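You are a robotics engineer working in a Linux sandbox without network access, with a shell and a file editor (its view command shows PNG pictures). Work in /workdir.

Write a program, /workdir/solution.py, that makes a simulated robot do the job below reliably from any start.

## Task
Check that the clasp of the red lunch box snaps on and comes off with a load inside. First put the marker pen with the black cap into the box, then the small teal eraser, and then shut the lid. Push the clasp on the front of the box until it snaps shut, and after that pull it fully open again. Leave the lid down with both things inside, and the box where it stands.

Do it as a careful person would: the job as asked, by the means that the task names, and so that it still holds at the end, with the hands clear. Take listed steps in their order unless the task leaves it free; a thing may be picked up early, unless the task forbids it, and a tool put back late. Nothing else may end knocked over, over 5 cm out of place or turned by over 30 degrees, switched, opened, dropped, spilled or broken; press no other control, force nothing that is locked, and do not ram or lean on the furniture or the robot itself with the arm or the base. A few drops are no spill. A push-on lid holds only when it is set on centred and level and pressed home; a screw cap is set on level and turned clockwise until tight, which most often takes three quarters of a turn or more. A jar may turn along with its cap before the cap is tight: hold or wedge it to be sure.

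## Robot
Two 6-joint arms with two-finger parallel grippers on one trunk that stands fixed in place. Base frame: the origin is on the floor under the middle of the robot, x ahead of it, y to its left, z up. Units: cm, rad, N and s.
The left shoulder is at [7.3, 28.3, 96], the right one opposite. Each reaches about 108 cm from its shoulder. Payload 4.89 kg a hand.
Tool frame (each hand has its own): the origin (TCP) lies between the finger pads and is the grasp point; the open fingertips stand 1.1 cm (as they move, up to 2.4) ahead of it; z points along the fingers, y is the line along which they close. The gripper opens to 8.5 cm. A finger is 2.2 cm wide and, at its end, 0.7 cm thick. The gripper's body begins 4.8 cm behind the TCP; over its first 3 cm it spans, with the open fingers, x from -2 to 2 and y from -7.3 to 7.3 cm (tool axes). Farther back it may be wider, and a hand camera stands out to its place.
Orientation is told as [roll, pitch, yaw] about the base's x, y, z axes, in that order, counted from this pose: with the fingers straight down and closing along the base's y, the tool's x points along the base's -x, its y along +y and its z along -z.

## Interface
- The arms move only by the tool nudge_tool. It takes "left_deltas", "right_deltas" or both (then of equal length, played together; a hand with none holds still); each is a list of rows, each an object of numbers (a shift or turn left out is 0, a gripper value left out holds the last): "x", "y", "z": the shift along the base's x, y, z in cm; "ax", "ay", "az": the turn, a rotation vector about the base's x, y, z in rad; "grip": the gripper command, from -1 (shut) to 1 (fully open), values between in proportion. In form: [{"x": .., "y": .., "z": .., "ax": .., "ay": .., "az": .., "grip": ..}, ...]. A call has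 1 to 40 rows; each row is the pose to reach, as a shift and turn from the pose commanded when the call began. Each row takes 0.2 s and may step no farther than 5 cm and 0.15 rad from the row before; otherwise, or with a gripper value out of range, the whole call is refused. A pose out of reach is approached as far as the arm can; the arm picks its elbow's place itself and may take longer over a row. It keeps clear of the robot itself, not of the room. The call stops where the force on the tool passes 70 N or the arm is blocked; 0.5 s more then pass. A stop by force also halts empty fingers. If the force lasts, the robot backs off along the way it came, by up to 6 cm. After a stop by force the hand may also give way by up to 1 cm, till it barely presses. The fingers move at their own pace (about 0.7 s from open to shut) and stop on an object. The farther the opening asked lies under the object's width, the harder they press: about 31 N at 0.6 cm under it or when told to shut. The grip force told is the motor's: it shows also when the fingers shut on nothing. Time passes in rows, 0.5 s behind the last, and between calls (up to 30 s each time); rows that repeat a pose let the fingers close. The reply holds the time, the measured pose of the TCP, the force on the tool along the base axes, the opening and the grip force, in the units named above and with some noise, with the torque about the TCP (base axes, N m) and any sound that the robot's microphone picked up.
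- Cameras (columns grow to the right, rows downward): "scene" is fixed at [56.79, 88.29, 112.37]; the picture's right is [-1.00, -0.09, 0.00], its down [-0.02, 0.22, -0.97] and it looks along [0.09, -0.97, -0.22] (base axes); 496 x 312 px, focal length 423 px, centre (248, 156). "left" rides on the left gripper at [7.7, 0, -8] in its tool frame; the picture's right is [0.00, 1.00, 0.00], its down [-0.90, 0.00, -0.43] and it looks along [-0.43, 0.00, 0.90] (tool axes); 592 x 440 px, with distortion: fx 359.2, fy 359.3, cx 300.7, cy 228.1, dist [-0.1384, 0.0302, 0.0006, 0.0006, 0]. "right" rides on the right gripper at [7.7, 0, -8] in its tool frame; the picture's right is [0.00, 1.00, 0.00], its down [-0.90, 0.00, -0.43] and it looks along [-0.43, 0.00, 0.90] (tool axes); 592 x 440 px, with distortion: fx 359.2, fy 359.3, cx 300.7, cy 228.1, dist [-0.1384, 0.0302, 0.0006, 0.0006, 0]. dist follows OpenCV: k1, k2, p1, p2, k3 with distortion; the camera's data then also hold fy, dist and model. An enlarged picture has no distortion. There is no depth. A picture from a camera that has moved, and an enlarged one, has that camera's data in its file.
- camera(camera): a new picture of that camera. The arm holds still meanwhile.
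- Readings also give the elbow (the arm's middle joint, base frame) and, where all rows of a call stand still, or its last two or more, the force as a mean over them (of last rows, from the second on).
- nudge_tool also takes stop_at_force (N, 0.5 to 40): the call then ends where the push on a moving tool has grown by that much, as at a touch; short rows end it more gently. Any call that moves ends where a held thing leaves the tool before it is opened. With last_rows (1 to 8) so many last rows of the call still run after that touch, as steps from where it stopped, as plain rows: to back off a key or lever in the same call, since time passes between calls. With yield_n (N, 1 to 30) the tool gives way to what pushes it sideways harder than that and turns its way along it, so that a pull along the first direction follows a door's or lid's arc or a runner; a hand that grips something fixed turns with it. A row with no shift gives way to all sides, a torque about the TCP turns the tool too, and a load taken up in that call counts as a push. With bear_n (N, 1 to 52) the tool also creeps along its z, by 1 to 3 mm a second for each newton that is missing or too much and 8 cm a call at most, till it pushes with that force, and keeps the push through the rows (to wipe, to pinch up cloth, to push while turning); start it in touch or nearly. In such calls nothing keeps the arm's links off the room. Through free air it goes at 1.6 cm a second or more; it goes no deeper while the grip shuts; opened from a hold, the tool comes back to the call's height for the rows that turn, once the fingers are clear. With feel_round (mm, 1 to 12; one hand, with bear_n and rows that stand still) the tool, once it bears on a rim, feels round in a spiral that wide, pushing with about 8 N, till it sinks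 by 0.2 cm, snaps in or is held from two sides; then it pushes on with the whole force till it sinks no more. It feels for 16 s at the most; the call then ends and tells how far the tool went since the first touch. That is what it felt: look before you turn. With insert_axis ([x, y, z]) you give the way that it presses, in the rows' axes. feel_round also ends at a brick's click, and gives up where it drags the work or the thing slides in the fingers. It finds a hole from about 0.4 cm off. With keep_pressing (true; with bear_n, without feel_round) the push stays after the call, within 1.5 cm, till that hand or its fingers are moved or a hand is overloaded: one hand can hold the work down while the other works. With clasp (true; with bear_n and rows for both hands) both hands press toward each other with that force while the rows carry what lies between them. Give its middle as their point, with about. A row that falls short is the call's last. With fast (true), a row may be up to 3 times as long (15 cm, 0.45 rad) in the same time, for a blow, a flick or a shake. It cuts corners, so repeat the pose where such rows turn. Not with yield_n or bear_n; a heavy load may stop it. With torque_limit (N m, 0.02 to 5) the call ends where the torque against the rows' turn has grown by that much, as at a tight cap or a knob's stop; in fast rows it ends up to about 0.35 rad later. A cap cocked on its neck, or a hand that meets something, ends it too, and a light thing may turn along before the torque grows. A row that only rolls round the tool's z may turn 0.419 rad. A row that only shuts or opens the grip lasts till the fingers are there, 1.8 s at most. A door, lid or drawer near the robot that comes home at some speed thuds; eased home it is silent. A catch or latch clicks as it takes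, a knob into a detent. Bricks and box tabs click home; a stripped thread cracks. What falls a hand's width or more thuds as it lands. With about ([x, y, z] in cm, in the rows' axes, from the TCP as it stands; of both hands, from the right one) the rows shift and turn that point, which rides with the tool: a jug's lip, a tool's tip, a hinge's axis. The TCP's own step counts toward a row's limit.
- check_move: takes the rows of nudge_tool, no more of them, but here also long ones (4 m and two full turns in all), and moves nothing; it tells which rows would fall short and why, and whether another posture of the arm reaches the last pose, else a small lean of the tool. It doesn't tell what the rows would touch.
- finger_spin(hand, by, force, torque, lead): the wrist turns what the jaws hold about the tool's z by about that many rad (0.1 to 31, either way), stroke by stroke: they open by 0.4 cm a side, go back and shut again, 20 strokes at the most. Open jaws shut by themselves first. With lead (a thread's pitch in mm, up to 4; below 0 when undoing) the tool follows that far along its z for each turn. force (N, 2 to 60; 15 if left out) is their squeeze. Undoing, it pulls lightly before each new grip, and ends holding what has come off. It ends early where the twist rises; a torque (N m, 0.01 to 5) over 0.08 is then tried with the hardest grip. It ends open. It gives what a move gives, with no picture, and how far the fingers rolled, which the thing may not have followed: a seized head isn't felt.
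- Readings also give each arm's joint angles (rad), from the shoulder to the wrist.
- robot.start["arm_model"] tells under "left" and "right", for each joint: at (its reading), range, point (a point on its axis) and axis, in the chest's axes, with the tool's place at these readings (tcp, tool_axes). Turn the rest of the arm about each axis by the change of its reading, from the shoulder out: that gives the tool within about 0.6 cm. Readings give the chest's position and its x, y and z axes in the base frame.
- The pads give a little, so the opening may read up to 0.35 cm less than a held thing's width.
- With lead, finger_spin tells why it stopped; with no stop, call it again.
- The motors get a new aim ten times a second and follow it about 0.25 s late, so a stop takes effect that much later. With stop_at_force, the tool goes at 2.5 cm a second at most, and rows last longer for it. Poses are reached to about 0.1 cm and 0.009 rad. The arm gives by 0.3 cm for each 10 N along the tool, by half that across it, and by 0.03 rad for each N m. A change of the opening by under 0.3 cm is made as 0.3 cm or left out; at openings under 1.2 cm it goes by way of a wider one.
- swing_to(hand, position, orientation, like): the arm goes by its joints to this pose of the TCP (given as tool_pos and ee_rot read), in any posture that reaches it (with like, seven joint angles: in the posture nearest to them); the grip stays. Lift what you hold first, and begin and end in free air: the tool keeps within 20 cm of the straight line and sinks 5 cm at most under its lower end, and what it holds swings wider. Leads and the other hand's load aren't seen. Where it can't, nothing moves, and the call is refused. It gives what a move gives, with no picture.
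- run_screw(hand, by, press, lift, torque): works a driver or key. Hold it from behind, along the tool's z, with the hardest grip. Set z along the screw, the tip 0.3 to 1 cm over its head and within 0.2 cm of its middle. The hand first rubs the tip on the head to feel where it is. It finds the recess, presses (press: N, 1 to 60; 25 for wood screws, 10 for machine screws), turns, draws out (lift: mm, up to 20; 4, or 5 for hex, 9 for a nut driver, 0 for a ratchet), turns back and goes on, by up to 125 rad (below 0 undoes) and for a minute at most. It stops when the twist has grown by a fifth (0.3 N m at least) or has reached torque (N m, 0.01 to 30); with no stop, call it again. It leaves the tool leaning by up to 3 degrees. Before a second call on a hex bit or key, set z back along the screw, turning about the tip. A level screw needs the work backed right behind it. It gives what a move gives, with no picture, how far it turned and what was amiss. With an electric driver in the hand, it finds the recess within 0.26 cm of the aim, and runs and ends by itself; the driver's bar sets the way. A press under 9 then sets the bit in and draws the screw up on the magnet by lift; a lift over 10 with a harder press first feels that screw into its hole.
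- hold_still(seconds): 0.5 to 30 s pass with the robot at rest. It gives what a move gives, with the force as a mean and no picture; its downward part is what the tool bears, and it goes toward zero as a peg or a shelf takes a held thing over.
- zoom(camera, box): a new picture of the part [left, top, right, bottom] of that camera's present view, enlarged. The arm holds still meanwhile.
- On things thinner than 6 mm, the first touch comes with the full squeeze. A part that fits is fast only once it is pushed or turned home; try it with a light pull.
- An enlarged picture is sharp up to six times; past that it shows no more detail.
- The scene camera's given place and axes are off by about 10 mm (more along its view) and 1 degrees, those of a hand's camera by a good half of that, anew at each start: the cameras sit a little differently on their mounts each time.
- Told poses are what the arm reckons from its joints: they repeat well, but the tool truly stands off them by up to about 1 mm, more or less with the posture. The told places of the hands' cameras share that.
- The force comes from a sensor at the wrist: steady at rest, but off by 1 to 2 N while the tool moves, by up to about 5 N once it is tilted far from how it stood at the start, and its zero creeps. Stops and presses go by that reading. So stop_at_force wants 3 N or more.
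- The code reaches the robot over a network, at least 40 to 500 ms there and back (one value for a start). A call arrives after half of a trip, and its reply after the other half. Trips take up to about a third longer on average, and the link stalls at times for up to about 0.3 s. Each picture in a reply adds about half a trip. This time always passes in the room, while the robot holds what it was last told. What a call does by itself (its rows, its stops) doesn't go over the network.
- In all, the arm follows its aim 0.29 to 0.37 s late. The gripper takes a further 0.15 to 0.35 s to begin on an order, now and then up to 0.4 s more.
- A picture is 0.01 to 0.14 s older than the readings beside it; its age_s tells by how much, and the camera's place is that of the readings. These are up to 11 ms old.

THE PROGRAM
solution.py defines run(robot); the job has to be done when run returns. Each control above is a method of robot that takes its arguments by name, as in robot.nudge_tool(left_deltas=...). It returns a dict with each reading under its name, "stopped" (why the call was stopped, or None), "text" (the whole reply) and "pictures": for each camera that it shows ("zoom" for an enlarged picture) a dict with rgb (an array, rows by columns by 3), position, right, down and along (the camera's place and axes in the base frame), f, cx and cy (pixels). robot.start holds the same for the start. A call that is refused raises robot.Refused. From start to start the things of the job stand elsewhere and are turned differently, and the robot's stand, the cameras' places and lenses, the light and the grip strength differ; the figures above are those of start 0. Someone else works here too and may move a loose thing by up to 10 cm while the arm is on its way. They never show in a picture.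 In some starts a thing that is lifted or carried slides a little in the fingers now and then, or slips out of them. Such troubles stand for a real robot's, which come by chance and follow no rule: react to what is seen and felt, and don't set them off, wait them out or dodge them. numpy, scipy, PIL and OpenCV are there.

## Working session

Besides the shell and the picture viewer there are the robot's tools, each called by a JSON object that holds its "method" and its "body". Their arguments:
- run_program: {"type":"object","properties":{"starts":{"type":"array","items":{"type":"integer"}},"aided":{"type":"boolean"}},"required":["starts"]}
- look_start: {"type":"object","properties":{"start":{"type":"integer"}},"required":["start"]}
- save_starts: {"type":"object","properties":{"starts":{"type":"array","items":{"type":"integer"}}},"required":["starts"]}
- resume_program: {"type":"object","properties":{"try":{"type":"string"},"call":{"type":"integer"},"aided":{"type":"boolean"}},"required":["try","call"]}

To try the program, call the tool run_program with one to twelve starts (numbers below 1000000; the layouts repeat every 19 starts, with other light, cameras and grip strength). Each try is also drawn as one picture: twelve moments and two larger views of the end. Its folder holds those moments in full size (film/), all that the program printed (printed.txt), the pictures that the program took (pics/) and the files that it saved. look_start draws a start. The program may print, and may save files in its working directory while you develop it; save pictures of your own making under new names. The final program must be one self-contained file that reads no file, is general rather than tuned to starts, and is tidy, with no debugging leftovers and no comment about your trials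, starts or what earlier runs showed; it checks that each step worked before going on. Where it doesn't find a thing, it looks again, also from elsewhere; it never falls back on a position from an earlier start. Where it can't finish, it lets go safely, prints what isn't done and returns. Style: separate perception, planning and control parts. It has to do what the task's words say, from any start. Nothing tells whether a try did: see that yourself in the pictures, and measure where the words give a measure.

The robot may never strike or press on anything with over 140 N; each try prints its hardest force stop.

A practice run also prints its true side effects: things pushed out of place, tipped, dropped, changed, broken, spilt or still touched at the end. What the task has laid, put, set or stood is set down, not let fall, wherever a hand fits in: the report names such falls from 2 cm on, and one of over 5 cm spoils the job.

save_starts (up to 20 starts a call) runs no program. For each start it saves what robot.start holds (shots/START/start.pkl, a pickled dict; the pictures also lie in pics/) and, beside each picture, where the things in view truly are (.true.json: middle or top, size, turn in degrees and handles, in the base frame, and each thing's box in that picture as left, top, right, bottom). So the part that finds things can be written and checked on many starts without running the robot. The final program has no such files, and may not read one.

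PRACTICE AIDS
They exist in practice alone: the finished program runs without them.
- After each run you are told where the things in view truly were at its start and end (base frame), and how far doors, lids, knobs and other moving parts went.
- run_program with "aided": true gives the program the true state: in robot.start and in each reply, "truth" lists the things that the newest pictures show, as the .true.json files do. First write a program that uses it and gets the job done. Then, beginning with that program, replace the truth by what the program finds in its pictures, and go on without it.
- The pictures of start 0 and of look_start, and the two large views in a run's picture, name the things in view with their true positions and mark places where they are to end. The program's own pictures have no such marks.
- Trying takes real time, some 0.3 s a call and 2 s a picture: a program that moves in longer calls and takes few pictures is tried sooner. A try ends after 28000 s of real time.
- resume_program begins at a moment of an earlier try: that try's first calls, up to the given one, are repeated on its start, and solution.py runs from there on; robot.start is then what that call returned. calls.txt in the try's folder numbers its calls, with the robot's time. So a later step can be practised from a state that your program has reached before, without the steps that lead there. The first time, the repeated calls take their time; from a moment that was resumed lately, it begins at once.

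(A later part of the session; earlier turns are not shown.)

```bash
cd /workdir && cat src/1_geometry.py src/3_planning.py
```

```text
"""Try the clasp of the red lunch box with a load inside.

The robot puts the marker pen and then the eraser into the box, eases the lid down, pushes the clasp until it
snaps and pulls it fully open again.  While one hand works the clasp, the other holds the box still.

Units are cm, rad and N.  A pose is [x, y, z, roll, pitch, yaw] of a hand's TCP in the base frame.  Box
coordinates are u (from the clasp to the hinge), v (to the left) and z (up), from the middle of its foot.
"""
import heapq
import itertools
from dataclasses import dataclass, replace
from functools import partial

import cv2
import numpy as np
from numpy import radians as deg
from numpy.linalg import norm
from scipy.ndimage import map_coordinates
from scipy.optimize import least_squares, minimize
from scipy.spatial.transform import Rotation


class Trouble(Exception):
    """A step that did not work; the text says why."""


# ======================================================================================================
# Geometry: the shapes of the hand and of the things
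# ======================================================================================================

FINGERS_DOWN = np.diag([-1.0, 1.0, -1.0])
UP = np.array([0.0, 0.0, 1.0])
FULL_OPENING = 8.5
FINGER_HALF_WIDTH = 1.1
CAMERA_PLACE = np.array([7.7, 0.0, -8.0])

BOX_HALF = np.array([6.9, 10.5])
BOX_CORNER = 2.4
BOX_FLOOR = 0.4
BOX_RIM = 4.3
BOX_TOP = 7.4
LID_HINGE = np.array([7.1, 0.0, 4.4])
LID_LENGTH = 14.0
LID_OPEN = deg(105)
CLASP_HINGE = np.array([-7.1, 0.0, 2.8])
CLASP_OPEN = deg(80)
CLASP_WIDTH = 4.4
CLASP_RADIUS = 3.1
TAB_WIDTH = 3.0
TAB_HEIGHT = 5.8
CLASP_FACE = -7.8


def turn(x=0.0, y=0.0, z=0.0):
    """The rotation about the fixed x, y and z axes, in that order."""
    return Rotation.from_euler("xyz", [x, y, z]).as_matrix()


def wrap(angle, period=2 * np.pi):
    return (angle + period / 2) % period - period / 2


def axes_of(pose):
    """The tool's axes, as columns, of one pose or of many."""
    return Rotation.from_euler("xyz", pose[..., 3:]).as_matrix() @ FINGERS_DOWN


def pose_of(position, axes):
    return np.r_[position, Rotation.from_matrix(axes @ FINGERS_DOWN).as_euler("xyz")]


def shifted(pose, shift):
    return np.r_[pose[:3] + shift, pose[3:]]


def backed(pose, distance):
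    """The pose drawn back along the fingers."""
    return shifted(pose, -distance * axes_of(pose)[:, 2])


def carried(pose, old, new, spin):
    """The pose moved along with a thing that went from old to new and turned by spin."""
    return np.r_[new + turn(z=spin) @ (pose[:3] - old), pose[3:5], pose[5] + spin]


def between(start, goal, step, angle):
    """Evenly spaced poses after start up to goal, no farther apart than step and angle."""
    change = goal - start
    count = max(1, int(np.ceil(max(norm(change[:3]) / step, np.abs(change[3:]).sum() / angle) - 1e-6)))
    return start + np.outer(np.arange(1, count + 1) / count, change)


def fingertip(opening):
    """How far the fingertips stand ahead of the TCP."""
    return float(np.interp(opening, [0, 2, 3, 4.4, 6, 7, 8.5], [2.4, 2.4, 2.36, 2.2, 1.9, 1.63, 1.1]))


def lowest_finger_corner(pose, opening):
    corners = block((-FINGER_HALF_WIDTH, FINGER_HALF_WIDTH), (-opening / 2 - 0.7, opening / 2 + 0.7),
                    (fingertip(opening),))
    return pose[2] + (corners @ axes_of(pose)[2]).min()


def block(*spans):
    return np.array(list(itertools.product(*spans)), float)


def rounded_tray(*layers):
    """Corner points of a tray with the box's outline; a layer is (inset, height)."""
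    arc = np.linspace(0, np.pi / 2, 5)
    points = []
    for inset, height in layers:
        quarter = BOX_HALF - BOX_CORNER + (BOX_CORNER - inset) * np.c_[np.cos(arc), np.sin(arc)]
        points += [np.c_[quarter * signs, np.full(len(arc), height)] for signs in block((1, -1), (1, -1))]
    return np.vstack(points)


BASE_SHAPE = rounded_tray((0, 4.25), (0.84, 0.4), (1.4, 0))
LID_SHAPES = [rounded_tray((0, 4.55), (0.3, 6.85), (0.8, 7.2), (1.4, BOX_TOP)),
              block((-7.38, -6.5), (-3.5, 3.5), (4.7, 5.6))]
CLASP_SHAPES = [block((-7.83, -7.0), (-2.15, 2.15), (2.6, 5.85)), block((-8.3, -7.5), (-1.5, 1.5), (5.6, 5.9))]


def swing(points, hinge, angle):
    return (points - hinge) @ turn(y=angle).T + hinge


def outline_distance(points):
    """Signed level distance of points in box coordinates from the box's outline."""
    over = np.abs(points[..., :2]) - BOX_HALF + BOX_CORNER
    return norm(np.maximum(over, 0), axis=-1) + np.minimum(over.max(axis=-1), 0) - BOX_CORNER


def tray_distance(points, floor, rim, taper):
    """Distance of points in box coordinates from the walls and the floor of one half of the box."""
    rise = (points[..., 2] - floor) / (rim - floor)
    side = outline_distance(points) + taper * (1 - np.clip(rise, 0, 1))
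    beyond = np.maximum(np.abs(rise - 0.5) - 0.5, 0) * abs(rim - floor)
    wall = np.hypot(np.maximum(np.abs(side + 0.1) - 0.1, 0), beyond)
    return wall, np.hypot(np.maximum(side, 0), points[..., 2] - floor)


@dataclass(frozen=True)
class Box:
    """Where the lunch box stands, and how far its lid and its clasp are open."""
    x: float
    y: float
    table: float
    yaw: float
    lid: float
    clasp: float

    @property
    def axes(self):
        return turn(z=self.yaw)

    def moved(self, shift):
        return replace(self, x=self.x + shift[0], y=self.y + shift[1])

    def place(self, points):
        return np.asarray(points, float) @ self.axes.T + [self.x, self.y, self.table]

    def local(self, points):
        return (np.asarray(points, float) - [self.x, self.y, self.table]) @ self.axes

    def bodies(self):
        """The box as convex bodies, each given by its corner points."""
        return [self.place(shape) for shape in
                [BASE_SHAPE] + [swing(shape, LID_HINGE, self.lid) for shape in LID_SHAPES]
                + [swing(shape, CLASP_HINGE, -self.clasp) for shape in CLASP_SHAPES]]

    def distance(self, points):
        """Distance from the walls, the lid and the clasp."""
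        local = self.local(points)
        wall, _ = tray_distance(local, 0, BOX_RIM, 0.9)
        lid = np.minimum(*tray_distance(swing(local, LID_HINGE, -self.lid), BOX_TOP, LID_HINGE[2], 0.4))
        clasp = np.abs(swing(local, CLASP_HINGE, self.clasp) - [-7.7, 0, 4.3]) - [0.7, CLASP_WIDTH / 2, 1.7]
        return np.minimum(np.minimum(wall, lid), norm(np.maximum(clasp, 0), axis=-1))


@dataclass(frozen=True)
class Kind:
    """A thing to be put in: its size, its width where it is gripped, and the u at which it should lie."""
    name: str
    length: float
    width: float
    height: float
    waist: float
    berth: float


MARKER = Kind("marker pen", 13.5, 2.0, 1.8, 1.7, 2.0)
ERASER = Kind("eraser", 6.2, 2.2, 1.2, 2.2, -2.3)


@dataclass(frozen=True, eq=False)
class Item:
    """A thing as it lies, and whether it is wholly in the box."""
    kind: Kind
    centre: np.ndarray
    yaw: float
    inside: bool = False

    @property
    def floor(self):
        return self.centre[2] - self.kind.height / 2

    def spine(self, inset=0.0):
        """Points along its middle line, up to that far from its ends."""
        half = turn(z=self.yaw)[:, 0] * (self.kind.length / 2 - inset)
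        return np.linspace(self.centre - half, self.centre + half, 7)

    def distance(self, points):
        half = np.array([self.kind.length, self.kind.width, self.kind.height]) / 2
        return norm(np.maximum(np.abs((points - self.centre) @ turn(z=self.yaw)) - half, 0), axis=-1)


# ======================================================================================================
# Planning: reach, clearance, routes, and the poses of each step
# ======================================================================================================

PICK_OPENING = 4.4
RELEASE_MARGIN = 1.2
TIP_CLEARANCE = 0.2
LOOK_BACK = 10.0
LID_OPENING = 6.0
CLASP_LEAN = deg(35)
THUMB_LEAN = deg(48)
UPPER_CORNER = np.array([-FINGER_HALF_WIDTH, 0, fingertip(0)])
LOWER_CORNER = np.array([FINGER_HALF_WIDTH, 0, fingertip(0)])


class Arm:
    """The reach of one arm, from the robot's own model of it."""
    WRIST_LIMIT = deg(168)

    def __init__(self, start, side):
        model, chest = start["arm_model"][side], np.array(start["chest axes"], float)
        points = np.array(model["point"] + [model["tcp"]]) @ chest + start["chest position"]
        axes = np.array(model["axis"]) @ chest
        self.side, self.base = side, points[0]
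        self.upper = norm(np.cross(points[3] - points[1], axes[1]))
        self.fore = norm(np.cross(points[4] - points[3], axes[1]))
        self.offset = (points[5] - points[0]) @ axes[1]
        self.neck = abs((points[6] - points[5]) @ axes[5])
        self.hand = abs((points[7] - points[5]) @ axes[6])

    def posture(self, poses):
        """For each pose: the reach to spare, the arm's heading, the wrist's turn and points along the arm."""
        axes = axes_of(poses)
        wrist = poses[:, :3] - self.hand * axes[:, :, 2]
        out = wrist - self.base
        heading = np.arctan2(out[:, 1], out[:, 0]) - np.arcsin(self.offset / np.maximum(norm(out[:, :2], axis=1), 20))
        across = np.c_[-np.sin(heading), np.cos(heading), np.zeros(len(poses))]
        neck = np.cross(axes[:, :, 2], across)
        neck /= norm(neck, axis=1, keepdims=True)
        twist = np.arctan2(-(axes[:, :, 1] * neck).sum(axis=1),
                           (axes[:, :, 1] * np.cross(neck, axes[:, :, 2])).sum(axis=1))
        joint = wrist - self.neck * neck
        end = joint - self.offset * across
        span = norm(end - self.base, axis=1, keepdims=True)
        line = (end - self.base) / span
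        along = (span ** 2 + self.upper ** 2 - self.fore ** 2) / (2 * span)
        elbow = self.base + along * line + np.sqrt(np.maximum(self.upper ** 2 - along ** 2, 0)) * np.cross(line, across)
        links = np.stack([wrist, joint, end, 0.75 * end + 0.25 * elbow, 0.5 * end + 0.5 * elbow], axis=1)
        return self.upper + self.fore - span[:, 0], heading, twist, links

    def slack(self, poses):
        """The least reach to spare over the poses; negative where one cannot be taken."""
        spare, _, twist, _ = self.posture(np.atleast_2d(poses))
        return float(np.where(np.abs(twist) < self.WRIST_LIMIT, spare, -1).min())

    def unwound(self, pose):
        """The same pose with its yaw counted the way the wrist gets there."""
        _, heading, twist, _ = self.posture(pose[None])
        yaw = heading[0] + twist[0]
        return np.r_[pose[:5], yaw + wrap(pose[5] - yaw)]

    def homeward(self, pose):
        level = (self.base - pose[:3]) * [1, 1, 0]
        return level / norm(level)

    def within_reach(self, pose):
        """The pose, drawn toward the shoulder as far as is needed."""
        for _ in range(40):
            if self.posture(pose[None])[0][0] > 2:
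                break
            pose = shifted(pose, self.homeward(pose))
        return self.unwound(pose)

    def rest(self):
        return np.r_[self.base + [38, 0, 18], 0, 0, 0]


def hand_spheres(opening):
    """Spheres (x, y, z, radius) in the tool's frame that fill the fingers, and those that fill the rest."""
    inner, tip = opening / 2, fingertip(opening)
    finger = [(0.7, inner + 0.35, tip - 0.4, 0.4), (0.6, inner + 0.45, tip - 1.4, 0.5),
              (0.6, inner + 0.55, tip - 2.5, 0.6), (0.6, inner + 0.9, tip - 3.8, 0.9)]
    knuckles = [(1.0, inner + 2.6, tip - 5.1, 0.6), (0.8, 6.1, -6.4 - 0.27 * opening, 0.8), (0.5, 2.0, -8.3, 2.6)]
    middle = [(0, 0, -12, 4.0), (0, 0, -17.5, 4.3), (5.5, 0, -11, 1.5), (8.3, 0, -9.3, 2.8)]
    mirrors = block((1, -1), (1, -1), (1,), (1,))
    return (np.vstack([mirrors * sphere for sphere in finger]),
            np.vstack([mirrors * sphere for sphere in knuckles] + [middle]))


def load_spheres(item, pose):
    """Spheres in the tool's frame that fill a thing which is gripped at that pose."""
    centres = (item.spine(item.kind.width / 2) - pose[:3]) @ axes_of(pose)
    return np.c_[centres, np.full(len(centres), item.kind.width / 2)]


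@dataclass(frozen=True)
class World:
    """What the hands have to keep clear of."""
    table: float
    box: Box = None
    items: tuple = ()

    def without(self, kind):
        return replace(self, items=tuple(item for item in self.items if item.kind != kind))

    def clearance(self, arm, poses, opening, load=None, touching=False):
        """The least gap over the poses.  With touching, the fingers and the load may meet the table."""
        poses = np.atleast_2d(poses)
        low, high = hand_spheres(opening)
        low = low if load is None else np.vstack([low, load])
        spheres = np.vstack([low, high])
        links = arm.posture(poses)[3]
        centres = np.hstack([poses[:, None, :3] + spheres[:, :3] @ axes_of(poses).transpose(0, 2, 1), links])
        gaps = centres[..., 2] - self.table
        if touching:
            gaps[:, :len(low)] = np.inf
        for thing in self.items + ((self.box,) if self.box else ()):
            gaps = np.minimum(gaps, thing.distance(centres))
        return float((gaps - np.r_[spheres[:, 3], np.full(links.shape[1], 6.0)]).min())


def plan_route(world, arm, start, goal, opening, load=None):
    """A chain of straight moves with a wide berth, else one with a narrow berth, else None."""
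    return (search_route(world, arm, start, goal, opening, load, 2.0 if load is None else 1.3)
            or search_route(world, arm, start, goal, opening, load, 0.5))


def search_route(world, arm, start, goal, opening, load, margin):
    """The cheapest chain of straight moves that keeps that margin; a load is kept low."""
    stops = [start, goal]
    for end in (start, goal):
        for rise, draw in ((3, 0), (6, 0), (13, 0), (22, 0), (5, 10), (13, 6), (13, 16), (22, 10), (26, 20)):
            stops.append(shifted(end, rise * UP + draw * arm.homeward(end)))
        stops.append(backed(end, 10))
        if world.box:
            stops += [np.r_[world.box.place(spot), end[3:]] for spot in block((-3, -18), (-22, 0, 22), (9,))]
    stops = stops[:2] + [stop for stop in stops[2:] if arm.slack(stop) > 0.5]
    gaps = [world.clearance(arm, stop, opening, load) for stop in stops]
    least_slack = min(0.5, arm.slack(start) - 0.1)

    def passable(a, b):
        poses = between(stops[a], stops[b], 1.0, 0.08)
        needed = min([margin] + [gaps[end] - 0.1 for end in (a, b) if end < 2])
        return arm.slack(poses) > least_slack and world.clearance(arm, poses, opening, load) > needed

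    def cost(a, b):
        height = (stops[a][2] + stops[b][2]) / 2 - world.table
        length = norm(stops[b][:3] - stops[a][:3]) + 8 * norm(stops[b][3:] - stops[a][3:])
        return 3 + length * (1 if load is None else 1 + height / 10)

    queue, reached = [(0.0, [0])], set()
    while queue:
        spent, chain = heapq.heappop(queue)
        if chain[-1] in reached or len(chain) > 1 and not passable(*chain[-2:]):
            continue
        if chain[-1] == 1:
            return [stops[index] for index in chain[1:]]
        reached.add(chain[-1])
        for index in set(range(len(stops))) - reached:
            heapq.heappush(queue, (spent + cost(chain[-1], index), chain + [index]))
    return None


def view_pose(arm, aim, distance, yaw=0.0, pitch=0.0):
    """A pose from which the hand's camera sees aim well clear of the fingers."""
    axes = turn(y=pitch, z=yaw) @ FINGERS_DOWN
    return arm.within_reach(pose_of(aim - axes @ (CAMERA_PLACE + distance * np.array([-0.28, 0, 0.96])), axes))


def at_floor(pose, floor, kind):
    """The pose raised or lowered till the fingertips, shut on a thing of that kind, are just above floor."""
    return shifted(pose, (floor + TIP_CLEARANCE - lowest_finger_corner(pose, kind.waist)) * UP)


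@dataclass(frozen=True)
class Grip:
    """How a thing is held: the hand's pitch along it, and how far from its middle toward the hand's lean."""
    pitch: float
    offset: float

    @property
    def cost(self):
        return 5 * abs(self.pitch) + 2 * self.offset

    def pose(self, arm, item, flip, roll):
        """The pose whose pads meet on the thing, with the fingertips just above what it lies on."""
        level = turn(z=item.yaw + flip)
        axes = level @ turn(x=roll) @ turn(y=self.pitch) @ FINGERS_DOWN
        spot = item.centre + np.sign(self.pitch) * self.offset * level[:, 0]
        pose = pose_of(spot - (fingertip(item.kind.waist) - 0.6) * axes[:, 2], axes)
        return arm.unwound(at_floor(pose, item.floor, item.kind))


GRIPS = sorted([Grip(deg(pitch), 0.0) for pitch in (0, 12, -12, 23, -21, 34, -34, 45)]
               + [Grip(deg(pitch), 1.8) for pitch in (12, -12, 23, -21, 34, -34, 45)], key=lambda grip: grip.cost)


@dataclass(frozen=True, eq=False)
class Transfer:
    """One hand's way to take a thing and to lay it down as target."""
    arm: Arm
    grasp: np.ndarray
    place: np.ndarray
    target: Item
    cost: float


def shortfall(value, wanted):
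    return max(0.0, wanted - value)


def stretch_cost(slack):
    return shortfall(slack, 3) + 0.08 * shortfall(slack, 12)


def grasp_options(world, arm, item, grip):
    """(cost, pose) of the ways to take the thing with that grip."""
    for flip, roll in itertools.product((0, np.pi), (0, -0.15, 0.15)):
        pose = grip.pose(arm, item, flip, roll)
        poses = np.vstack([between(backed(pose, LOOK_BACK), pose, 1.0, 1), backed(pose, LOOK_BACK),
                           shifted(pose, 4 * UP)])
        slack = arm.slack(poses)
        gap = world.clearance(arm, poses, PICK_OPENING, touching=True) if slack > 1 else -1
        if gap > 0.2:
            yield 25 * abs(roll) + stretch_cost(slack) + 4 * shortfall(gap, 1.5), pose


def place_options(world, arm, target, grip):
    """(cost, pose) of the ways to lay the thing down as target with that grip."""
    for flip, roll in itertools.product((0, np.pi), (0, -0.15, 0.15)):
        pose = grip.pose(arm, target, flip, roll)
        poses = np.vstack([between(shifted(pose, 7 * UP), pose, 1.0, 1), shifted(pose, 7 * UP)])
        slack = arm.slack(poses)
        if slack > 1:
            size = target.kind.waist + RELEASE_MARGIN, load_spheres(target, pose)
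            gap = replace(world, items=()).clearance(arm, poses, *size, touching=True)
            room = world.clearance(arm, poses, *size, touching=True)
            if gap > 0.2:
                yield 12 * abs(roll) + stretch_cost(slack) + 6 * shortfall(gap, 0.6) + 8 * shortfall(room, 0.5), pose


def best_transfer(world, arms, item, targets):
    """The cheapest way to move the thing to one of the targets, which are (cost, item); or None."""
    world, best = world.without(item.kind), None
    for grip, arm in itertools.product(GRIPS, arms):
        if best and grip.cost >= best.cost:
            break
        grasp = min(grasp_options(world, arm, item, grip), key=lambda option: option[0], default=None)
        for target_cost, target in sorted(targets, key=lambda target: target[0]) if grasp else ():
            spent = grip.cost + grasp[0] + target_cost
            if best and spent >= best.cost:
                break
            for cost, place in place_options(world, arm, target, grip):
                cost += spent + 0.3 * abs(place[5] - grasp[1][5])
                if best is None or cost < best.cost:
                    best = Transfer(arm, grasp[1], place, target, cost)
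    return best


def plan_into_box(world, arms, item):
    """The thing is laid along the box's width, on its own side if there is room."""
    kind, box = item.kind, world.box
    spare = BOX_HALF[1] - 2.6 - kind.length / 2
    targets = [(abs(u - kind.berth) + 0.3 * abs(v),
                Item(kind, box.place([u, v, BOX_FLOOR + kind.height / 2]), box.yaw + np.pi / 2, inside=True))
               for u in (kind.berth, kind.berth - 0.5, -kind.berth) for v in np.linspace(-spare, spare, 5)]
    return best_transfer(world, arms, item, targets)


def plan_transfer(world, arms, item):
    """Into the box if one grip can do it; else to a spot beside the box from which another can."""
    direct = plan_into_box(world, arms, item)
    if direct:
        return direct
    box, kind = world.box, item.kind
    side = np.sign(item.centre[1] - box.y)
    spots = [Item(kind, np.array([box.x + ahead, box.y + side * aside, world.table + kind.height / 2]), yaw)
             for ahead, aside, yaw in block((2, 6), (20, 25, 30), deg([0, 45, 90, 135]))]
    onward = [(plan_into_box(world, arms, spot), spot) for spot in spots]
    return best_transfer(world, arms, item, [(plan.cost, spot) for plan, spot in onward if plan])


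def lift_pose(world, arm, item, grasp):
    """Where to take a thing that has just been gripped: straight up, unless it has to come out from under the lid."""
    away = world.box.axes[:, 1] * np.sign(world.box.local(item.centre)[1])
    size = item.kind.waist, load_spheres(item, grasp)
    needed = min(0.3, world.clearance(arm, grasp, *size, touching=True) - 0.3)
    for shift in (3 * UP, 6.5 * UP, 3 * UP + 5 * away, 3 * UP + 10 * away, 3 * UP + 15 * away):
        goal = shifted(grasp, shift)
        if (arm.slack(goal) > 0.5 and world.clearance(arm, goal, *size) > 1.3
                and world.clearance(arm, between(grasp, goal, 0.5, 1), *size, touching=True) > needed):
            return goal
    return shifted(grasp, 3 * UP)


def lid_pose(arm, box, angle, least_lean, overlap=None):
    """The open fingers cage the lid's free edge, which lies at the near finger when the lid has that angle.

    While the far finger pushes the lid over, it has to reach past the lid's rounded corner.
    """
    lean = np.clip(np.pi / 2 - angle, least_lean, deg(50))
    if overlap is None:
        slant = np.clip(lean + angle - np.pi / 2, 0, deg(25))
        overlap = np.interp(angle, deg([10, 30, 48]), [1.2, 1.7, 3.4]) + LID_OPENING * np.sin(slant)
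    axes = box.axes @ turn(y=-lean) @ turn(z=-np.sign(arm.base[1]) * np.pi / 2) @ FINGERS_DOWN
    edge = box.place(swing(LID_HINGE - [LID_LENGTH, 0, 0], LID_HINGE, angle))
    across = box.axes @ turn(y=-lean)[:, 0]
    return arm.unwound(pose_of(edge + across * LID_OPENING / 2 + axes[:, 2] * (overlap - fingertip(LID_OPENING)), axes))


def plan_lid(arms, box):
    """(arm, pose above the lid's edge, poses that lead the lid almost shut), or None."""
    angles = np.linspace(max(box.lid - deg(6), deg(9)), deg(9), 16)
    for least_lean, arm in itertools.product(deg([0, 10, 20, 30]), sorted(arms, key=lambda a: abs(a.base[1] - box.y))):
        poses = [lid_pose(arm, box, angle, least_lean) for angle in angles]
        above = lid_pose(arm, box, angles[0], least_lean, overlap=-2.2)
        if arm.slack(np.array([above] + poses)) > 1.5:
            return arm, above, poses
    return None


def hold_pose(arm, box):
    """The shut fingers stand on the middle of the shut lid, the camera turned outward."""
    axes = box.axes @ turn(z=-np.sign(arm.base[1]) * np.pi / 2) @ FINGERS_DOWN
    return arm.unwound(pose_of(box.place([0, 0, BOX_TOP + fingertip(0)]), axes))


def on_clasp(u, z, angle):
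    """Where a point of the shut clasp lies when the clasp is open by that angle."""
    return swing(np.array([u, 0, z]), CLASP_HINGE, -angle)


def leaning_pose(box, point, spot, lean=CLASP_LEAN):
    """The hand leans back before the box, with that spot of the tool's frame at that point of the box."""
    axes = box.axes @ turn(y=-lean) @ FINGERS_DOWN
    return pose_of(box.place(point) - axes @ spot, axes)


def push_pose(box, angle):
    """The back of the shut fingers lies against the clasp's tab."""
    return leaning_pose(box, on_clasp(CLASP_FACE - 0.25, TAB_HEIGHT, angle), UPPER_CORNER - [0, 0, 0.7])


def face_pose(box, gap):
    """The shut fingertips stand that far before the middle of the shut clasp."""
    return leaning_pose(box, on_clasp(CLASP_FACE - gap, 4.3, 0), UPPER_CORNER)


def pinch_pose(box, angle):
    """The fingertips' upper corners lie at the sides of the tab."""
    return leaning_pose(box, on_clasp(CLASP_FACE - 0.35, TAB_HEIGHT, angle) + [0.2, 0, 0.03], UPPER_CORNER)


def thumb_pose(box, angle, depth=0.0):
    """The shut fingertips' lower corner lies on top of the tab, or bears on it by that depth."""
    return leaning_pose(box, on_clasp(CLASP_FACE - 0.05, TAB_HEIGHT + 0.1 - depth, angle), LOWER_CORNER, THUMB_LEAN)


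def stop_pose(box):
    """The shut fingertips' lower corner rests on the free end of the fully open clasp."""
    return leaning_pose(box, on_clasp(CLASP_FACE + 0.4, 5.6, CLASP_OPEN), LOWER_CORNER)


def plan_clasp_roles(arms, box):
    """(arm that holds the box, arm that works the clasp), or None."""
    for holder, worker in itertools.permutations(sorted(arms, key=lambda arm: -arm.base[1])):
        hold = hold_pose(holder, box)
        if (holder.slack(np.array([hold, shifted(hold, 4 * UP)])) > 1
                and worker.slack(np.array([push_pose(box, angle) for angle in (-0.4, 0, CLASP_OPEN)])) > 1):
            return holder, worker
    return None
```

```bash
cd /workdir && cat src/2_perception.py
```

```text
# ======================================================================================================
# Perception: the hand cameras' mounts, the table, the box and the two things
# ======================================================================================================

PLACE = ("x", "y", "yaw")
LID_DOWN = deg(4)


class View:
    """A picture from a hand camera.  The mount is the camera's shift and turn off its told place."""

    def __init__(self, picture, pose, opening):
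        self.rgb = np.asarray(picture["rgb"])
        self.colour = cv2.GaussianBlur(self.rgb.astype(np.float32), (0, 0), 0.8)
        self.matrix = np.array([[picture["f"], 0, picture["cx"] - 0.5],
                                [0, picture.get("fy", picture["f"]), picture["cy"] - 0.5], [0, 0, 1]])
        self.distortion = np.array(picture.get("dist", np.zeros(5)), float)
        self.told_origin = np.array(picture["position"], float)
        self.told_axes = np.column_stack([picture["right"], picture["down"], picture["along"]])
        self.pose, self.opening = pose, opening
        self.set_mount(np.zeros(6))

    def set_mount(self, mount):
        self.origin = self.told_origin + self.told_axes @ mount[:3]
        self.axes = self.told_axes @ turn(*mount[3:])

    def slopes(self, points):
        """Where points lie in the ideal picture of focal length 1."""
        seen = (points - self.origin) @ self.axes
        return np.clip(seen[..., :2] / np.maximum(seen[..., 2:], 0.1), -1.3, 1.3)

    def pixels(self, slopes):
        k1, k2, p1, p2, k3 = self.distortion
        x, y = slopes[..., 0], slopes[..., 1]
        r2 = x * x + y * y
        radial = 1 + r2 * (k1 + r2 * (k2 + r2 * k3))
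        bent = np.stack([x * radial + 2 * p1 * x * y + p2 * (r2 + 2 * x * x),
                         y * radial + p1 * (r2 + 2 * y * y) + 2 * p2 * x * y], axis=-1)
        return bent * np.diag(self.matrix)[:2] + self.matrix[:2, 2]

    def rays(self, pixels):
        """The rays through pixels, in the camera's axes."""
        slopes = cv2.undistortPoints(np.array(pixels, float).reshape(-1, 1, 2), self.matrix, self.distortion)
        return np.c_[slopes[:, 0], np.ones(len(slopes))]

    def ground(self, rays, height):
        """Where rays meet the level plane at that height."""
        directions = rays @ self.axes.T
        return self.origin + directions * (height - self.origin[2]) / np.minimum(directions[:, 2:], -0.05)

    def free(self):
        """Mask of the pixels that the hand's own fingers do not cover."""
        mask = np.ones(self.rgb.shape[:2], np.uint8)
        tip, inner = fingertip(self.opening), self.opening / 2
        for side in (-1, 1):
            finger = np.vstack([block((-1.4, 1.4), (inner - 0.3, inner + 1.2), (tip + 0.3,)),
                                block((-2, 2), (inner - 0.3, inner + 3), (tip - 4.5,)),
                                block((-2, 2), (inner - 1, 7.3), (-5,))]) * [1, side, 1]
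            corners = self.pixels(self.slopes(self.pose[:3] + finger @ axes_of(self.pose).T))
            cv2.fillConvexPoly(mask, cv2.convexHull(corners.astype(np.int32)), 0)
        return cv2.erode(mask, np.ones((7, 7), np.uint8), borderValue=0)


def match_views(views):
    """Features that two views share: (first view, its rays, second view, its rays) for each pair."""
    features = []
    for view in views:
        grey = cv2.createCLAHE(3.0, (6, 6)).apply(cv2.cvtColor(view.rgb, cv2.COLOR_RGB2GRAY))
        points, descriptors = cv2.SIFT_create(3000, contrastThreshold=0.02).detectAndCompute(grey, view.free())
        if len(points) > 10:
            features.append((view, view.rays([np.subtract(point.pt, 0.25) for point in points]), descriptors))
    pairs = []
    for (first, rays1, marks1), (second, rays2, marks2) in itertools.combinations(features, 2):
        good = [best for best, next_best in cv2.BFMatcher().knnMatch(marks1, marks2, k=2)
                if best.distance < 0.8 * next_best.distance]
        pairs.append((first, rays1[[m.queryIdx for m in good]], second, rays2[[m.trainIdx for m in good]]))
    return pairs


def mismatch(pairs, height):
    """How far the two sightings of each feature lie apart if it is taken to be at that height."""
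    return np.vstack([np.zeros((0, 2))] + [(first.ground(rays1, height) - second.ground(rays2, height))[:, :2]
                                          for first, rays1, second, rays2 in pairs])


def find_table(views_by_camera):
    """The rough height of the level surface close below the cameras on which most features lie, or None."""
    pairs = [pair for views in views_by_camera for pair in match_views(views)
             if norm(pair[0].origin[:2] - pair[2].origin[:2]) > 4]
    top = min(view.origin[2] for views in views_by_camera for view in views)
    heights = np.arange(top - 70, top - 15, 0.25)
    votes = [np.exp(-(mismatch(pairs, height) ** 2).sum(axis=1) / 0.3).sum() for height in heights]
    return float(heights[np.argmax(votes)]) if max(votes) > 15 else None


def calibrate(views, table):
    """The mount and the table height at which one camera's views of the table agree best, or None."""
    pairs = []
    for pair in match_views(views):
        near = norm(mismatch([pair], table), axis=1) < 3.5
        pairs.append((pair[0], pair[1][near], pair[2], pair[3][near]))

    def residuals(unknown):
        for view in views:
            view.set_mount(unknown[:6])
        return np.r_[mismatch(pairs, unknown[6]).ravel(), 0.02 * unknown[:3], unknown[3:6]]

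    unknown = np.r_[np.zeros(6), table]
    for scale in (1.0, 0.3, 0.08):
        unknown = least_squares(residuals, unknown, loss="cauchy", f_scale=scale, x_scale="jac").x
    errors = norm(residuals(unknown)[:-6].reshape(-1, 2), axis=1)
    return (unknown[:6], float(unknown[6])) if (errors < 0.2).sum() >= 80 else None


def red_mask(view):
    red, green, blue = np.moveaxis(view.colour, -1, 0)
    excess = red - green
    mask = (excess > 0.42 * red) & (excess > 14) & (blue - green < 0.2 * excess) & (green - blue < 0.3 * excess)
    mask = cv2.morphologyEx(mask.astype(np.uint8), cv2.MORPH_CLOSE, np.ones((3, 3), np.uint8))
    return cv2.morphologyEx(mask, cv2.MORPH_OPEN, np.ones((3, 3), np.uint8))


class Silhouette:
    """The red of one view, to be compared with the box's model."""
    SHRINK = 4

    def __init__(self, view):
        self.view, self.free = view, view.free()
        red = red_mask(view)
        inside, outside = (cv2.distanceTransform(mask, cv2.DIST_L2, 5) for mask in (red, 1 - red))
        self.edge_distance = cv2.GaussianBlur(np.where(red > 0, 0.5 - inside, outside - 0.5), (0, 0), 0.8)
        self.small_free = self.free[::self.SHRINK, ::self.SHRINK]
        self.small_red = red[::self.SHRINK, ::self.SHRINK] & self.small_free

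    def red_points(self, height):
        """The largest red patch, as points on the level plane at that height."""
        count, labels, stats, _ = cv2.connectedComponentsWithStats(self.small_red)
        if count < 2:
            return np.zeros((0, 3))
        rows, columns = np.nonzero(labels == 1 + np.argmax(stats[1:, cv2.CC_STAT_AREA]))
        return self.view.ground(self.view.rays(np.c_[columns, rows] * self.SHRINK), height)

    def overlap(self, bodies):
        """The area that the model and the red share, and the area that either covers."""
        drawn = np.zeros_like(self.small_red)
        for body in bodies:
            corners = self.view.pixels(self.view.slopes(body)) * 16 / self.SHRINK
            cv2.fillConvexPoly(drawn, cv2.convexHull(corners.astype(np.int32)), 1, shift=4)
        return np.count_nonzero(drawn & self.small_red), np.count_nonzero(drawn & self.small_free | self.small_red)

    def contour(self, bodies):
        """Points on the model's outline in this view, as weights of the bodies' corner points."""
        slopes = self.view.slopes(np.vstack(bodies))
        firsts = np.cumsum([0] + [len(body) for body in bodies])
        hulls = [first + cv2.convexHull(slopes[first:last].astype(np.float32), returnPoints=False).ravel()
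                 for first, last in zip(firsts, firsts[1:])]
        polygons = [slopes[hull].astype(np.float32) for hull in hulls]
        unit, focal = np.eye(len(slopes)), self.view.matrix[0, 0]
        height, width = self.free.shape
        weights = []
        for hull, own in zip(hulls, polygons):
            for a, b in zip(hull, np.roll(hull, -1)):
                count = max(1, int(norm(slopes[a] - slopes[b]) * focal / 4))
                for share in (np.arange(count) + 0.5) / count:
                    weight = (1 - share) * unit[a] + share * unit[b]
                    point = weight @ slopes
                    x, y = self.view.pixels(point)
                    if 0 <= x < width and 0 <= y < height and self.free[int(y), int(x)] and all(
                            cv2.pointPolygonTest(other, tuple(point), True) < -0.2 / focal
                            for other in polygons if other is not own):
                        weights.append(weight)
        return np.reshape(weights, (-1, len(slopes)))

    def errors(self, bodies, contour):
        """Distances in pixels of the model's outline from the edge of the red."""
        pixels = self.view.pixels(contour @ self.view.slopes(np.vstack(bodies)))
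        return map_coordinates(self.edge_distance, pixels.T[::-1], order=1, mode="nearest")


def with_values(box, names, values):
    return replace(box, **{name: float(value) for name, value in zip(names, values)})


def overlap_share(silhouettes, box):
    bodies = box.bodies()
    shared, covered = np.sum([silhouette.overlap(bodies) for silhouette in silhouettes], axis=0)
    return shared / max(covered, 1)


def fit_area(silhouettes, box):
    """Shift and turn the model until it covers the red."""
    start = np.array([box.x, box.y, box.yaw])
    result = minimize(lambda values: -overlap_share(silhouettes, with_values(box, PLACE, values)), start,
                      method="Nelder-Mead", options=dict(initial_simplex=start + np.diag([3, 3, 0.2, 0])[:, :3],
                                                         xatol=0.1, fatol=0.002, maxfev=150))
    return with_values(box, PLACE, result.x)


def fit_outline(silhouettes, box, names):
    """Refine the named values on the edges; also gives the share of the outline that lies on an edge."""
    errors = np.zeros(0)
    for scale in (4.0, 1.5, 1.0):
        contours = [silhouette.contour(box.bodies()) for silhouette in silhouettes]
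        if sum(map(len, contours)) < 50:
            return box, 0.0
        start = np.array([getattr(box, name) for name in names])

        def residuals(values):
            bodies = with_values(box, names, values).bodies()
            return np.concatenate([silhouette.errors(bodies, contour)
                                   for silhouette, contour in zip(silhouettes, contours)] + [values - start])

        result = least_squares(residuals, start, loss="cauchy", f_scale=scale, x_scale="jac", max_nfev=15)
        box, errors = with_values(box, names, result.x), result.fun
    return box, float(np.mean(np.abs(errors) < 2.5))


def spot_box(views, table):
    """A rough place for the box from its red alone, or None."""
    silhouettes = [Silhouette(view) for view in views]
    points = max((silhouette.red_points(table + BOX_RIM) for silhouette in silhouettes), key=len)
    if len(points) < 100:
        return None
    x, y, _ = np.median(points, axis=0)
    guesses = [Box(x - back * np.cos(yaw), y - back * np.sin(yaw), table, yaw, lid, CLASP_OPEN)
               for yaw in deg(np.arange(-90, 91, 30)) for lid, back in ((LID_OPEN, 3), (LID_OPEN, 9), (0.0, 0))]
    guesses.sort(key=lambda guess: -overlap_share(silhouettes, guess))
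    box = max((fit_area(silhouettes, guess) for guess in guesses[:4]),
              key=lambda fitted: overlap_share(silhouettes, fitted))
    return box if overlap_share(silhouettes, box) > 0.55 else None


def clasp_stands_out(view, box):
    """Whether the clasp's red is seen where its end lies when it is open."""
    points = box.place(swing(block((CLASP_FACE + 0.3,), (-1.2, 0, 1.2), (4.9, 5.3)), CLASP_HINGE, -CLASP_OPEN))
    return map_coordinates(red_mask(view), view.pixels(view.slopes(points)).T[::-1], order=0).mean() > 0.4


def measure_box(views, guess):
    """The box's place, lid and clasp from calibrated views, starting at a guess; None if it does not fit."""
    silhouettes = [Silhouette(view) for view in views]
    guesses = [replace(guess, lid=lid, clasp=CLASP_OPEN) for lid in (LID_OPEN, 0.0)]
    if max(overlap_share(silhouettes, box) for box in guesses) < 0.85:
        guesses = [fit_area(silhouettes, box) for box in guesses]
    box = max(guesses, key=lambda box: overlap_share(silhouettes, box))
    box, share = fit_outline(silhouettes, box, PLACE)
    if box.lid == 0:
        box = replace(box, clasp=CLASP_OPEN if clasp_stands_out(views[-1], box) else 0.0)
        box, share = fit_outline(silhouettes, box, PLACE + ("lid",))
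        if box.lid < LID_DOWN:
            box, share = fit_outline(silhouettes, replace(box, lid=0.0), PLACE)
    return box if share > 0.6 else None


class Chart:
    """A view laid flat on a level plane.  Its layers are tint (red over green), blue cast and brightness."""
    CELL = 0.2

    def __init__(self, view, middle, radius, height):
        self.corner = np.asarray(middle[:2]) - radius
        steps = np.arange(0, 2 * radius, self.CELL)
        x, y = np.meshgrid(self.corner[0] + steps, self.corner[1] + steps, indexing="ij")
        points = np.dstack([x, y, np.full_like(x, height)])
        pixels = view.pixels(view.slopes(points)).astype(np.float32)
        red, green, blue = np.moveaxis(cv2.remap(view.colour, pixels, None, cv2.INTER_LINEAR), -1, 0) + 8
        self.layers = (red - green) / (red + green), (blue - green) / (blue + green), np.log(red + green)
        self.seen = cv2.remap(view.free(), pixels, None, cv2.INTER_NEAREST) > 0
        self.seen &= norm(points - view.origin, axis=-1) < 1.9 * (view.origin[2] - height)

    def read(self, layer, places, along, across, order=0):
        """A layer's values on a grid that is laid at each place (x, y, yaw): places by along by across."""
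        a, b = np.meshgrid(along, across, indexing="ij")
        x, y, yaw = (column[:, None, None] for column in places.T)
        cells = [(x + a * np.cos(yaw) - b * np.sin(yaw) - self.corner[0]) / self.CELL,
                 (y + a * np.sin(yaw) + b * np.cos(yaw) - self.corner[1]) / self.CELL]
        return map_coordinates(layer, cells, order=order, mode="nearest")


def ramp(value, zero, one):
    return np.clip((value - zero) / (one - zero), 0, 1)


class MarkerLooks:
    """A white barrel that stands out from both sides, with a black cap at one end."""
    SEED_AT = -2.1
    BARREL, CAP, CORE = [-5.3, -4.2, -3.1, -0.5, 0.9], [3.1, 4.3, 5.5], [-0.3, 0.3]

    def __init__(self, chart):
        self.read = chart.read
        self.tint, self.cast, self.light = chart.layers
        self.white = self.light - 4 * np.abs(self.tint)
        self.seeds = (np.abs(self.tint) < 0.12) & (self.white > cv2.blur(self.white, (21, 21)) + 0.25)

    def evidence(self, places):
        """Tests for each place; each passes at 1."""
        tint, cast, light, white = (self.read(layer, places, self.BARREL, self.CORE)
                                    for layer in (self.tint, self.cast, self.light, self.white))
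        beside = self.read(self.white, places, self.BARREL, [-1.9, 1.9])
        cap_light = self.read(self.light, places, self.CAP, [-0.4, 0, 0.4]).min(axis=2)
        cap_tint = self.read(self.tint, places, self.CAP, [0]).mean(axis=(1, 2))
        return [2 - np.abs(tint).min(axis=2).max(axis=1) / 0.12,
                2 - np.abs(cast.mean(axis=(1, 2))) / 0.16,
                2 - np.abs(cap_tint) / 0.22,
                (light.max(axis=2).min(axis=1) - cap_light.max(axis=1)) / 0.85,
                np.sort(white.max(axis=2)[..., None] - beside, axis=1)[:, 1].min(axis=1) / 0.45]

    def parts(self, place):
        """(layer, from, to, half width) for each part: the layer is 1 on that part and 0 beside it."""
        tint, light = (np.median(self.read(layer, place[None], self.BARREL, self.CORE))
                       for layer in (self.tint, self.light))
        off = np.abs(self.tint - tint)
        return [(ramp(off, 0.16, 0.08) * ramp(self.light - light, -1.0, -0.5), -6.1, 1.9, 0.85),
                (ramp(off, 0.16, 0.08) * ramp(self.light - light, -0.5, -0.9), 2.1, 6.8, 0.85)]


class EraserLooks:
    """A teal sleeve with a white end."""
    SEED_AT = -1.0
    SLEEVE, END, CORE = [-2.0, -1.0, 0.1], [1.6, 2.3], [-0.6, 0, 0.6]

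    def __init__(self, chart):
        self.read = chart.read
        self.tint, self.cast, self.light = chart.layers
        self.seeds = (self.tint < -0.15) & (self.cast > -0.15)

    def evidence(self, places):
        tint = self.read(self.tint, places, self.SLEEVE, self.CORE).min(axis=2)
        beside = self.read(self.tint, places, self.SLEEVE, [-2.1, 2.1]).mean(axis=1).min(axis=1)
        cast, light = (self.read(layer, places, self.SLEEVE, self.CORE).mean(axis=(1, 2))
                       for layer in (self.cast, self.light))
        end_tint, end_light = (self.read(layer, places, self.END, self.CORE).mean(axis=(1, 2))
                               for layer in (self.tint, self.light))
        return [-tint.max(axis=1) / 0.15, 2 - np.abs(cast) / 0.16, 2 - np.abs(end_tint) / 0.12,
                (end_light - light) / 0.25, (beside - tint.mean(axis=1)) / 0.15]

    def parts(self, place):
        light = np.median(self.read(self.light, place[None], self.END, self.CORE))
        return [(ramp(self.tint, 0.05, -0.15), -2.9, 0.8, 1.15),
                (ramp(np.abs(self.tint), 0.2, 0.1) * ramp(self.light - light, -0.8, -0.4), 1.0, 3.2, 1.15)]


LOOKS = {MARKER: MarkerLooks, ERASER: EraserLooks}


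def find_item(view, kind, table, middle, radius):
    """The thing of that kind within about radius of middle and how sure that is (1 and more), or (None, 0)."""
    height = table + kind.height / 2
    chart = Chart(view, middle, radius + kind.length / 2, height)
    looks = LOOKS[kind](chart)
    seeds = np.argwhere((looks.seeds & chart.seen)[::2, ::2]) * 2 * chart.CELL + chart.corner
    if not len(seeds):
        return None, 0.0
    seeds = seeds[::len(seeds) // 2500 + 1]
    places = np.vstack([np.c_[seeds - looks.SEED_AT * turn(z=yaw)[:2, 0], np.full(len(seeds), yaw)]
                        for yaw in deg(np.arange(0, 360, 5))])

    def in_view(candidates, share):
        along = np.linspace(-share, share, 4) * kind.length / 2
        return chart.read(chart.seen, candidates, along, [0]).all(axis=(1, 2))

    sureness = np.min(looks.evidence(places), axis=0) * in_view(places, 0.8)
    if sureness.max() < 1:
        return None, 0.0
    parts = [(cv2.GaussianBlur(layer, (0, 0), 1.0), np.arange(low, high + 0.01, 0.25), half)
             for layer, low, high, half in looks.parts(places[np.argmax(sureness)])]

    def best_of(candidates):
        """The place at which the parts are best covered, and least is covered beside them."""
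        score = 0
        for layer, along, half in parts:
            on, beside = (chart.read(layer, candidates, along, across, order=1).mean(axis=2).sum(axis=1)
                          for across in (np.linspace(-half, half, 7), [-half - 0.8, half + 0.8]))
            score = score + on - 0.6 * beside
        return candidates[np.argmax(score)]

    place = best_of(places[sureness >= max(1, 0.7 * sureness.max())])
    for scale in (0.3, 0.15, 0.06):
        place = best_of(place + scale * block(*[range(-2, 3)] * 3) * [1, 1, 2 / kind.length])
    if not in_view(place[None], 1.0)[0]:
        return None, 0.0
    return Item(kind, np.r_[place[:2], height], float(place[2])), float(sureness.max())


def seen_within_rim(view, box, points):
    """Whether the points show through the box's opening, however high they lie."""
    at_rim = view.ground((points - view.origin) @ view.axes, box.table + BOX_RIM)
    return bool(outline_distance(box.local(at_rim)).max() < -0.4)


def sight_item(view, kind, box, middle, radius):
    """The thing of that kind, on the table or in the box, or None."""
    item, _ = find_item(view, kind, box.table, middle, radius)
    if item and seen_within_rim(view, box, item.centre[None]):
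        item, _ = find_item(view, kind, box.table + BOX_FLOOR, item.centre, 3)
    return item and replace(item, inside=seen_within_rim(view, box, item.spine()))
```

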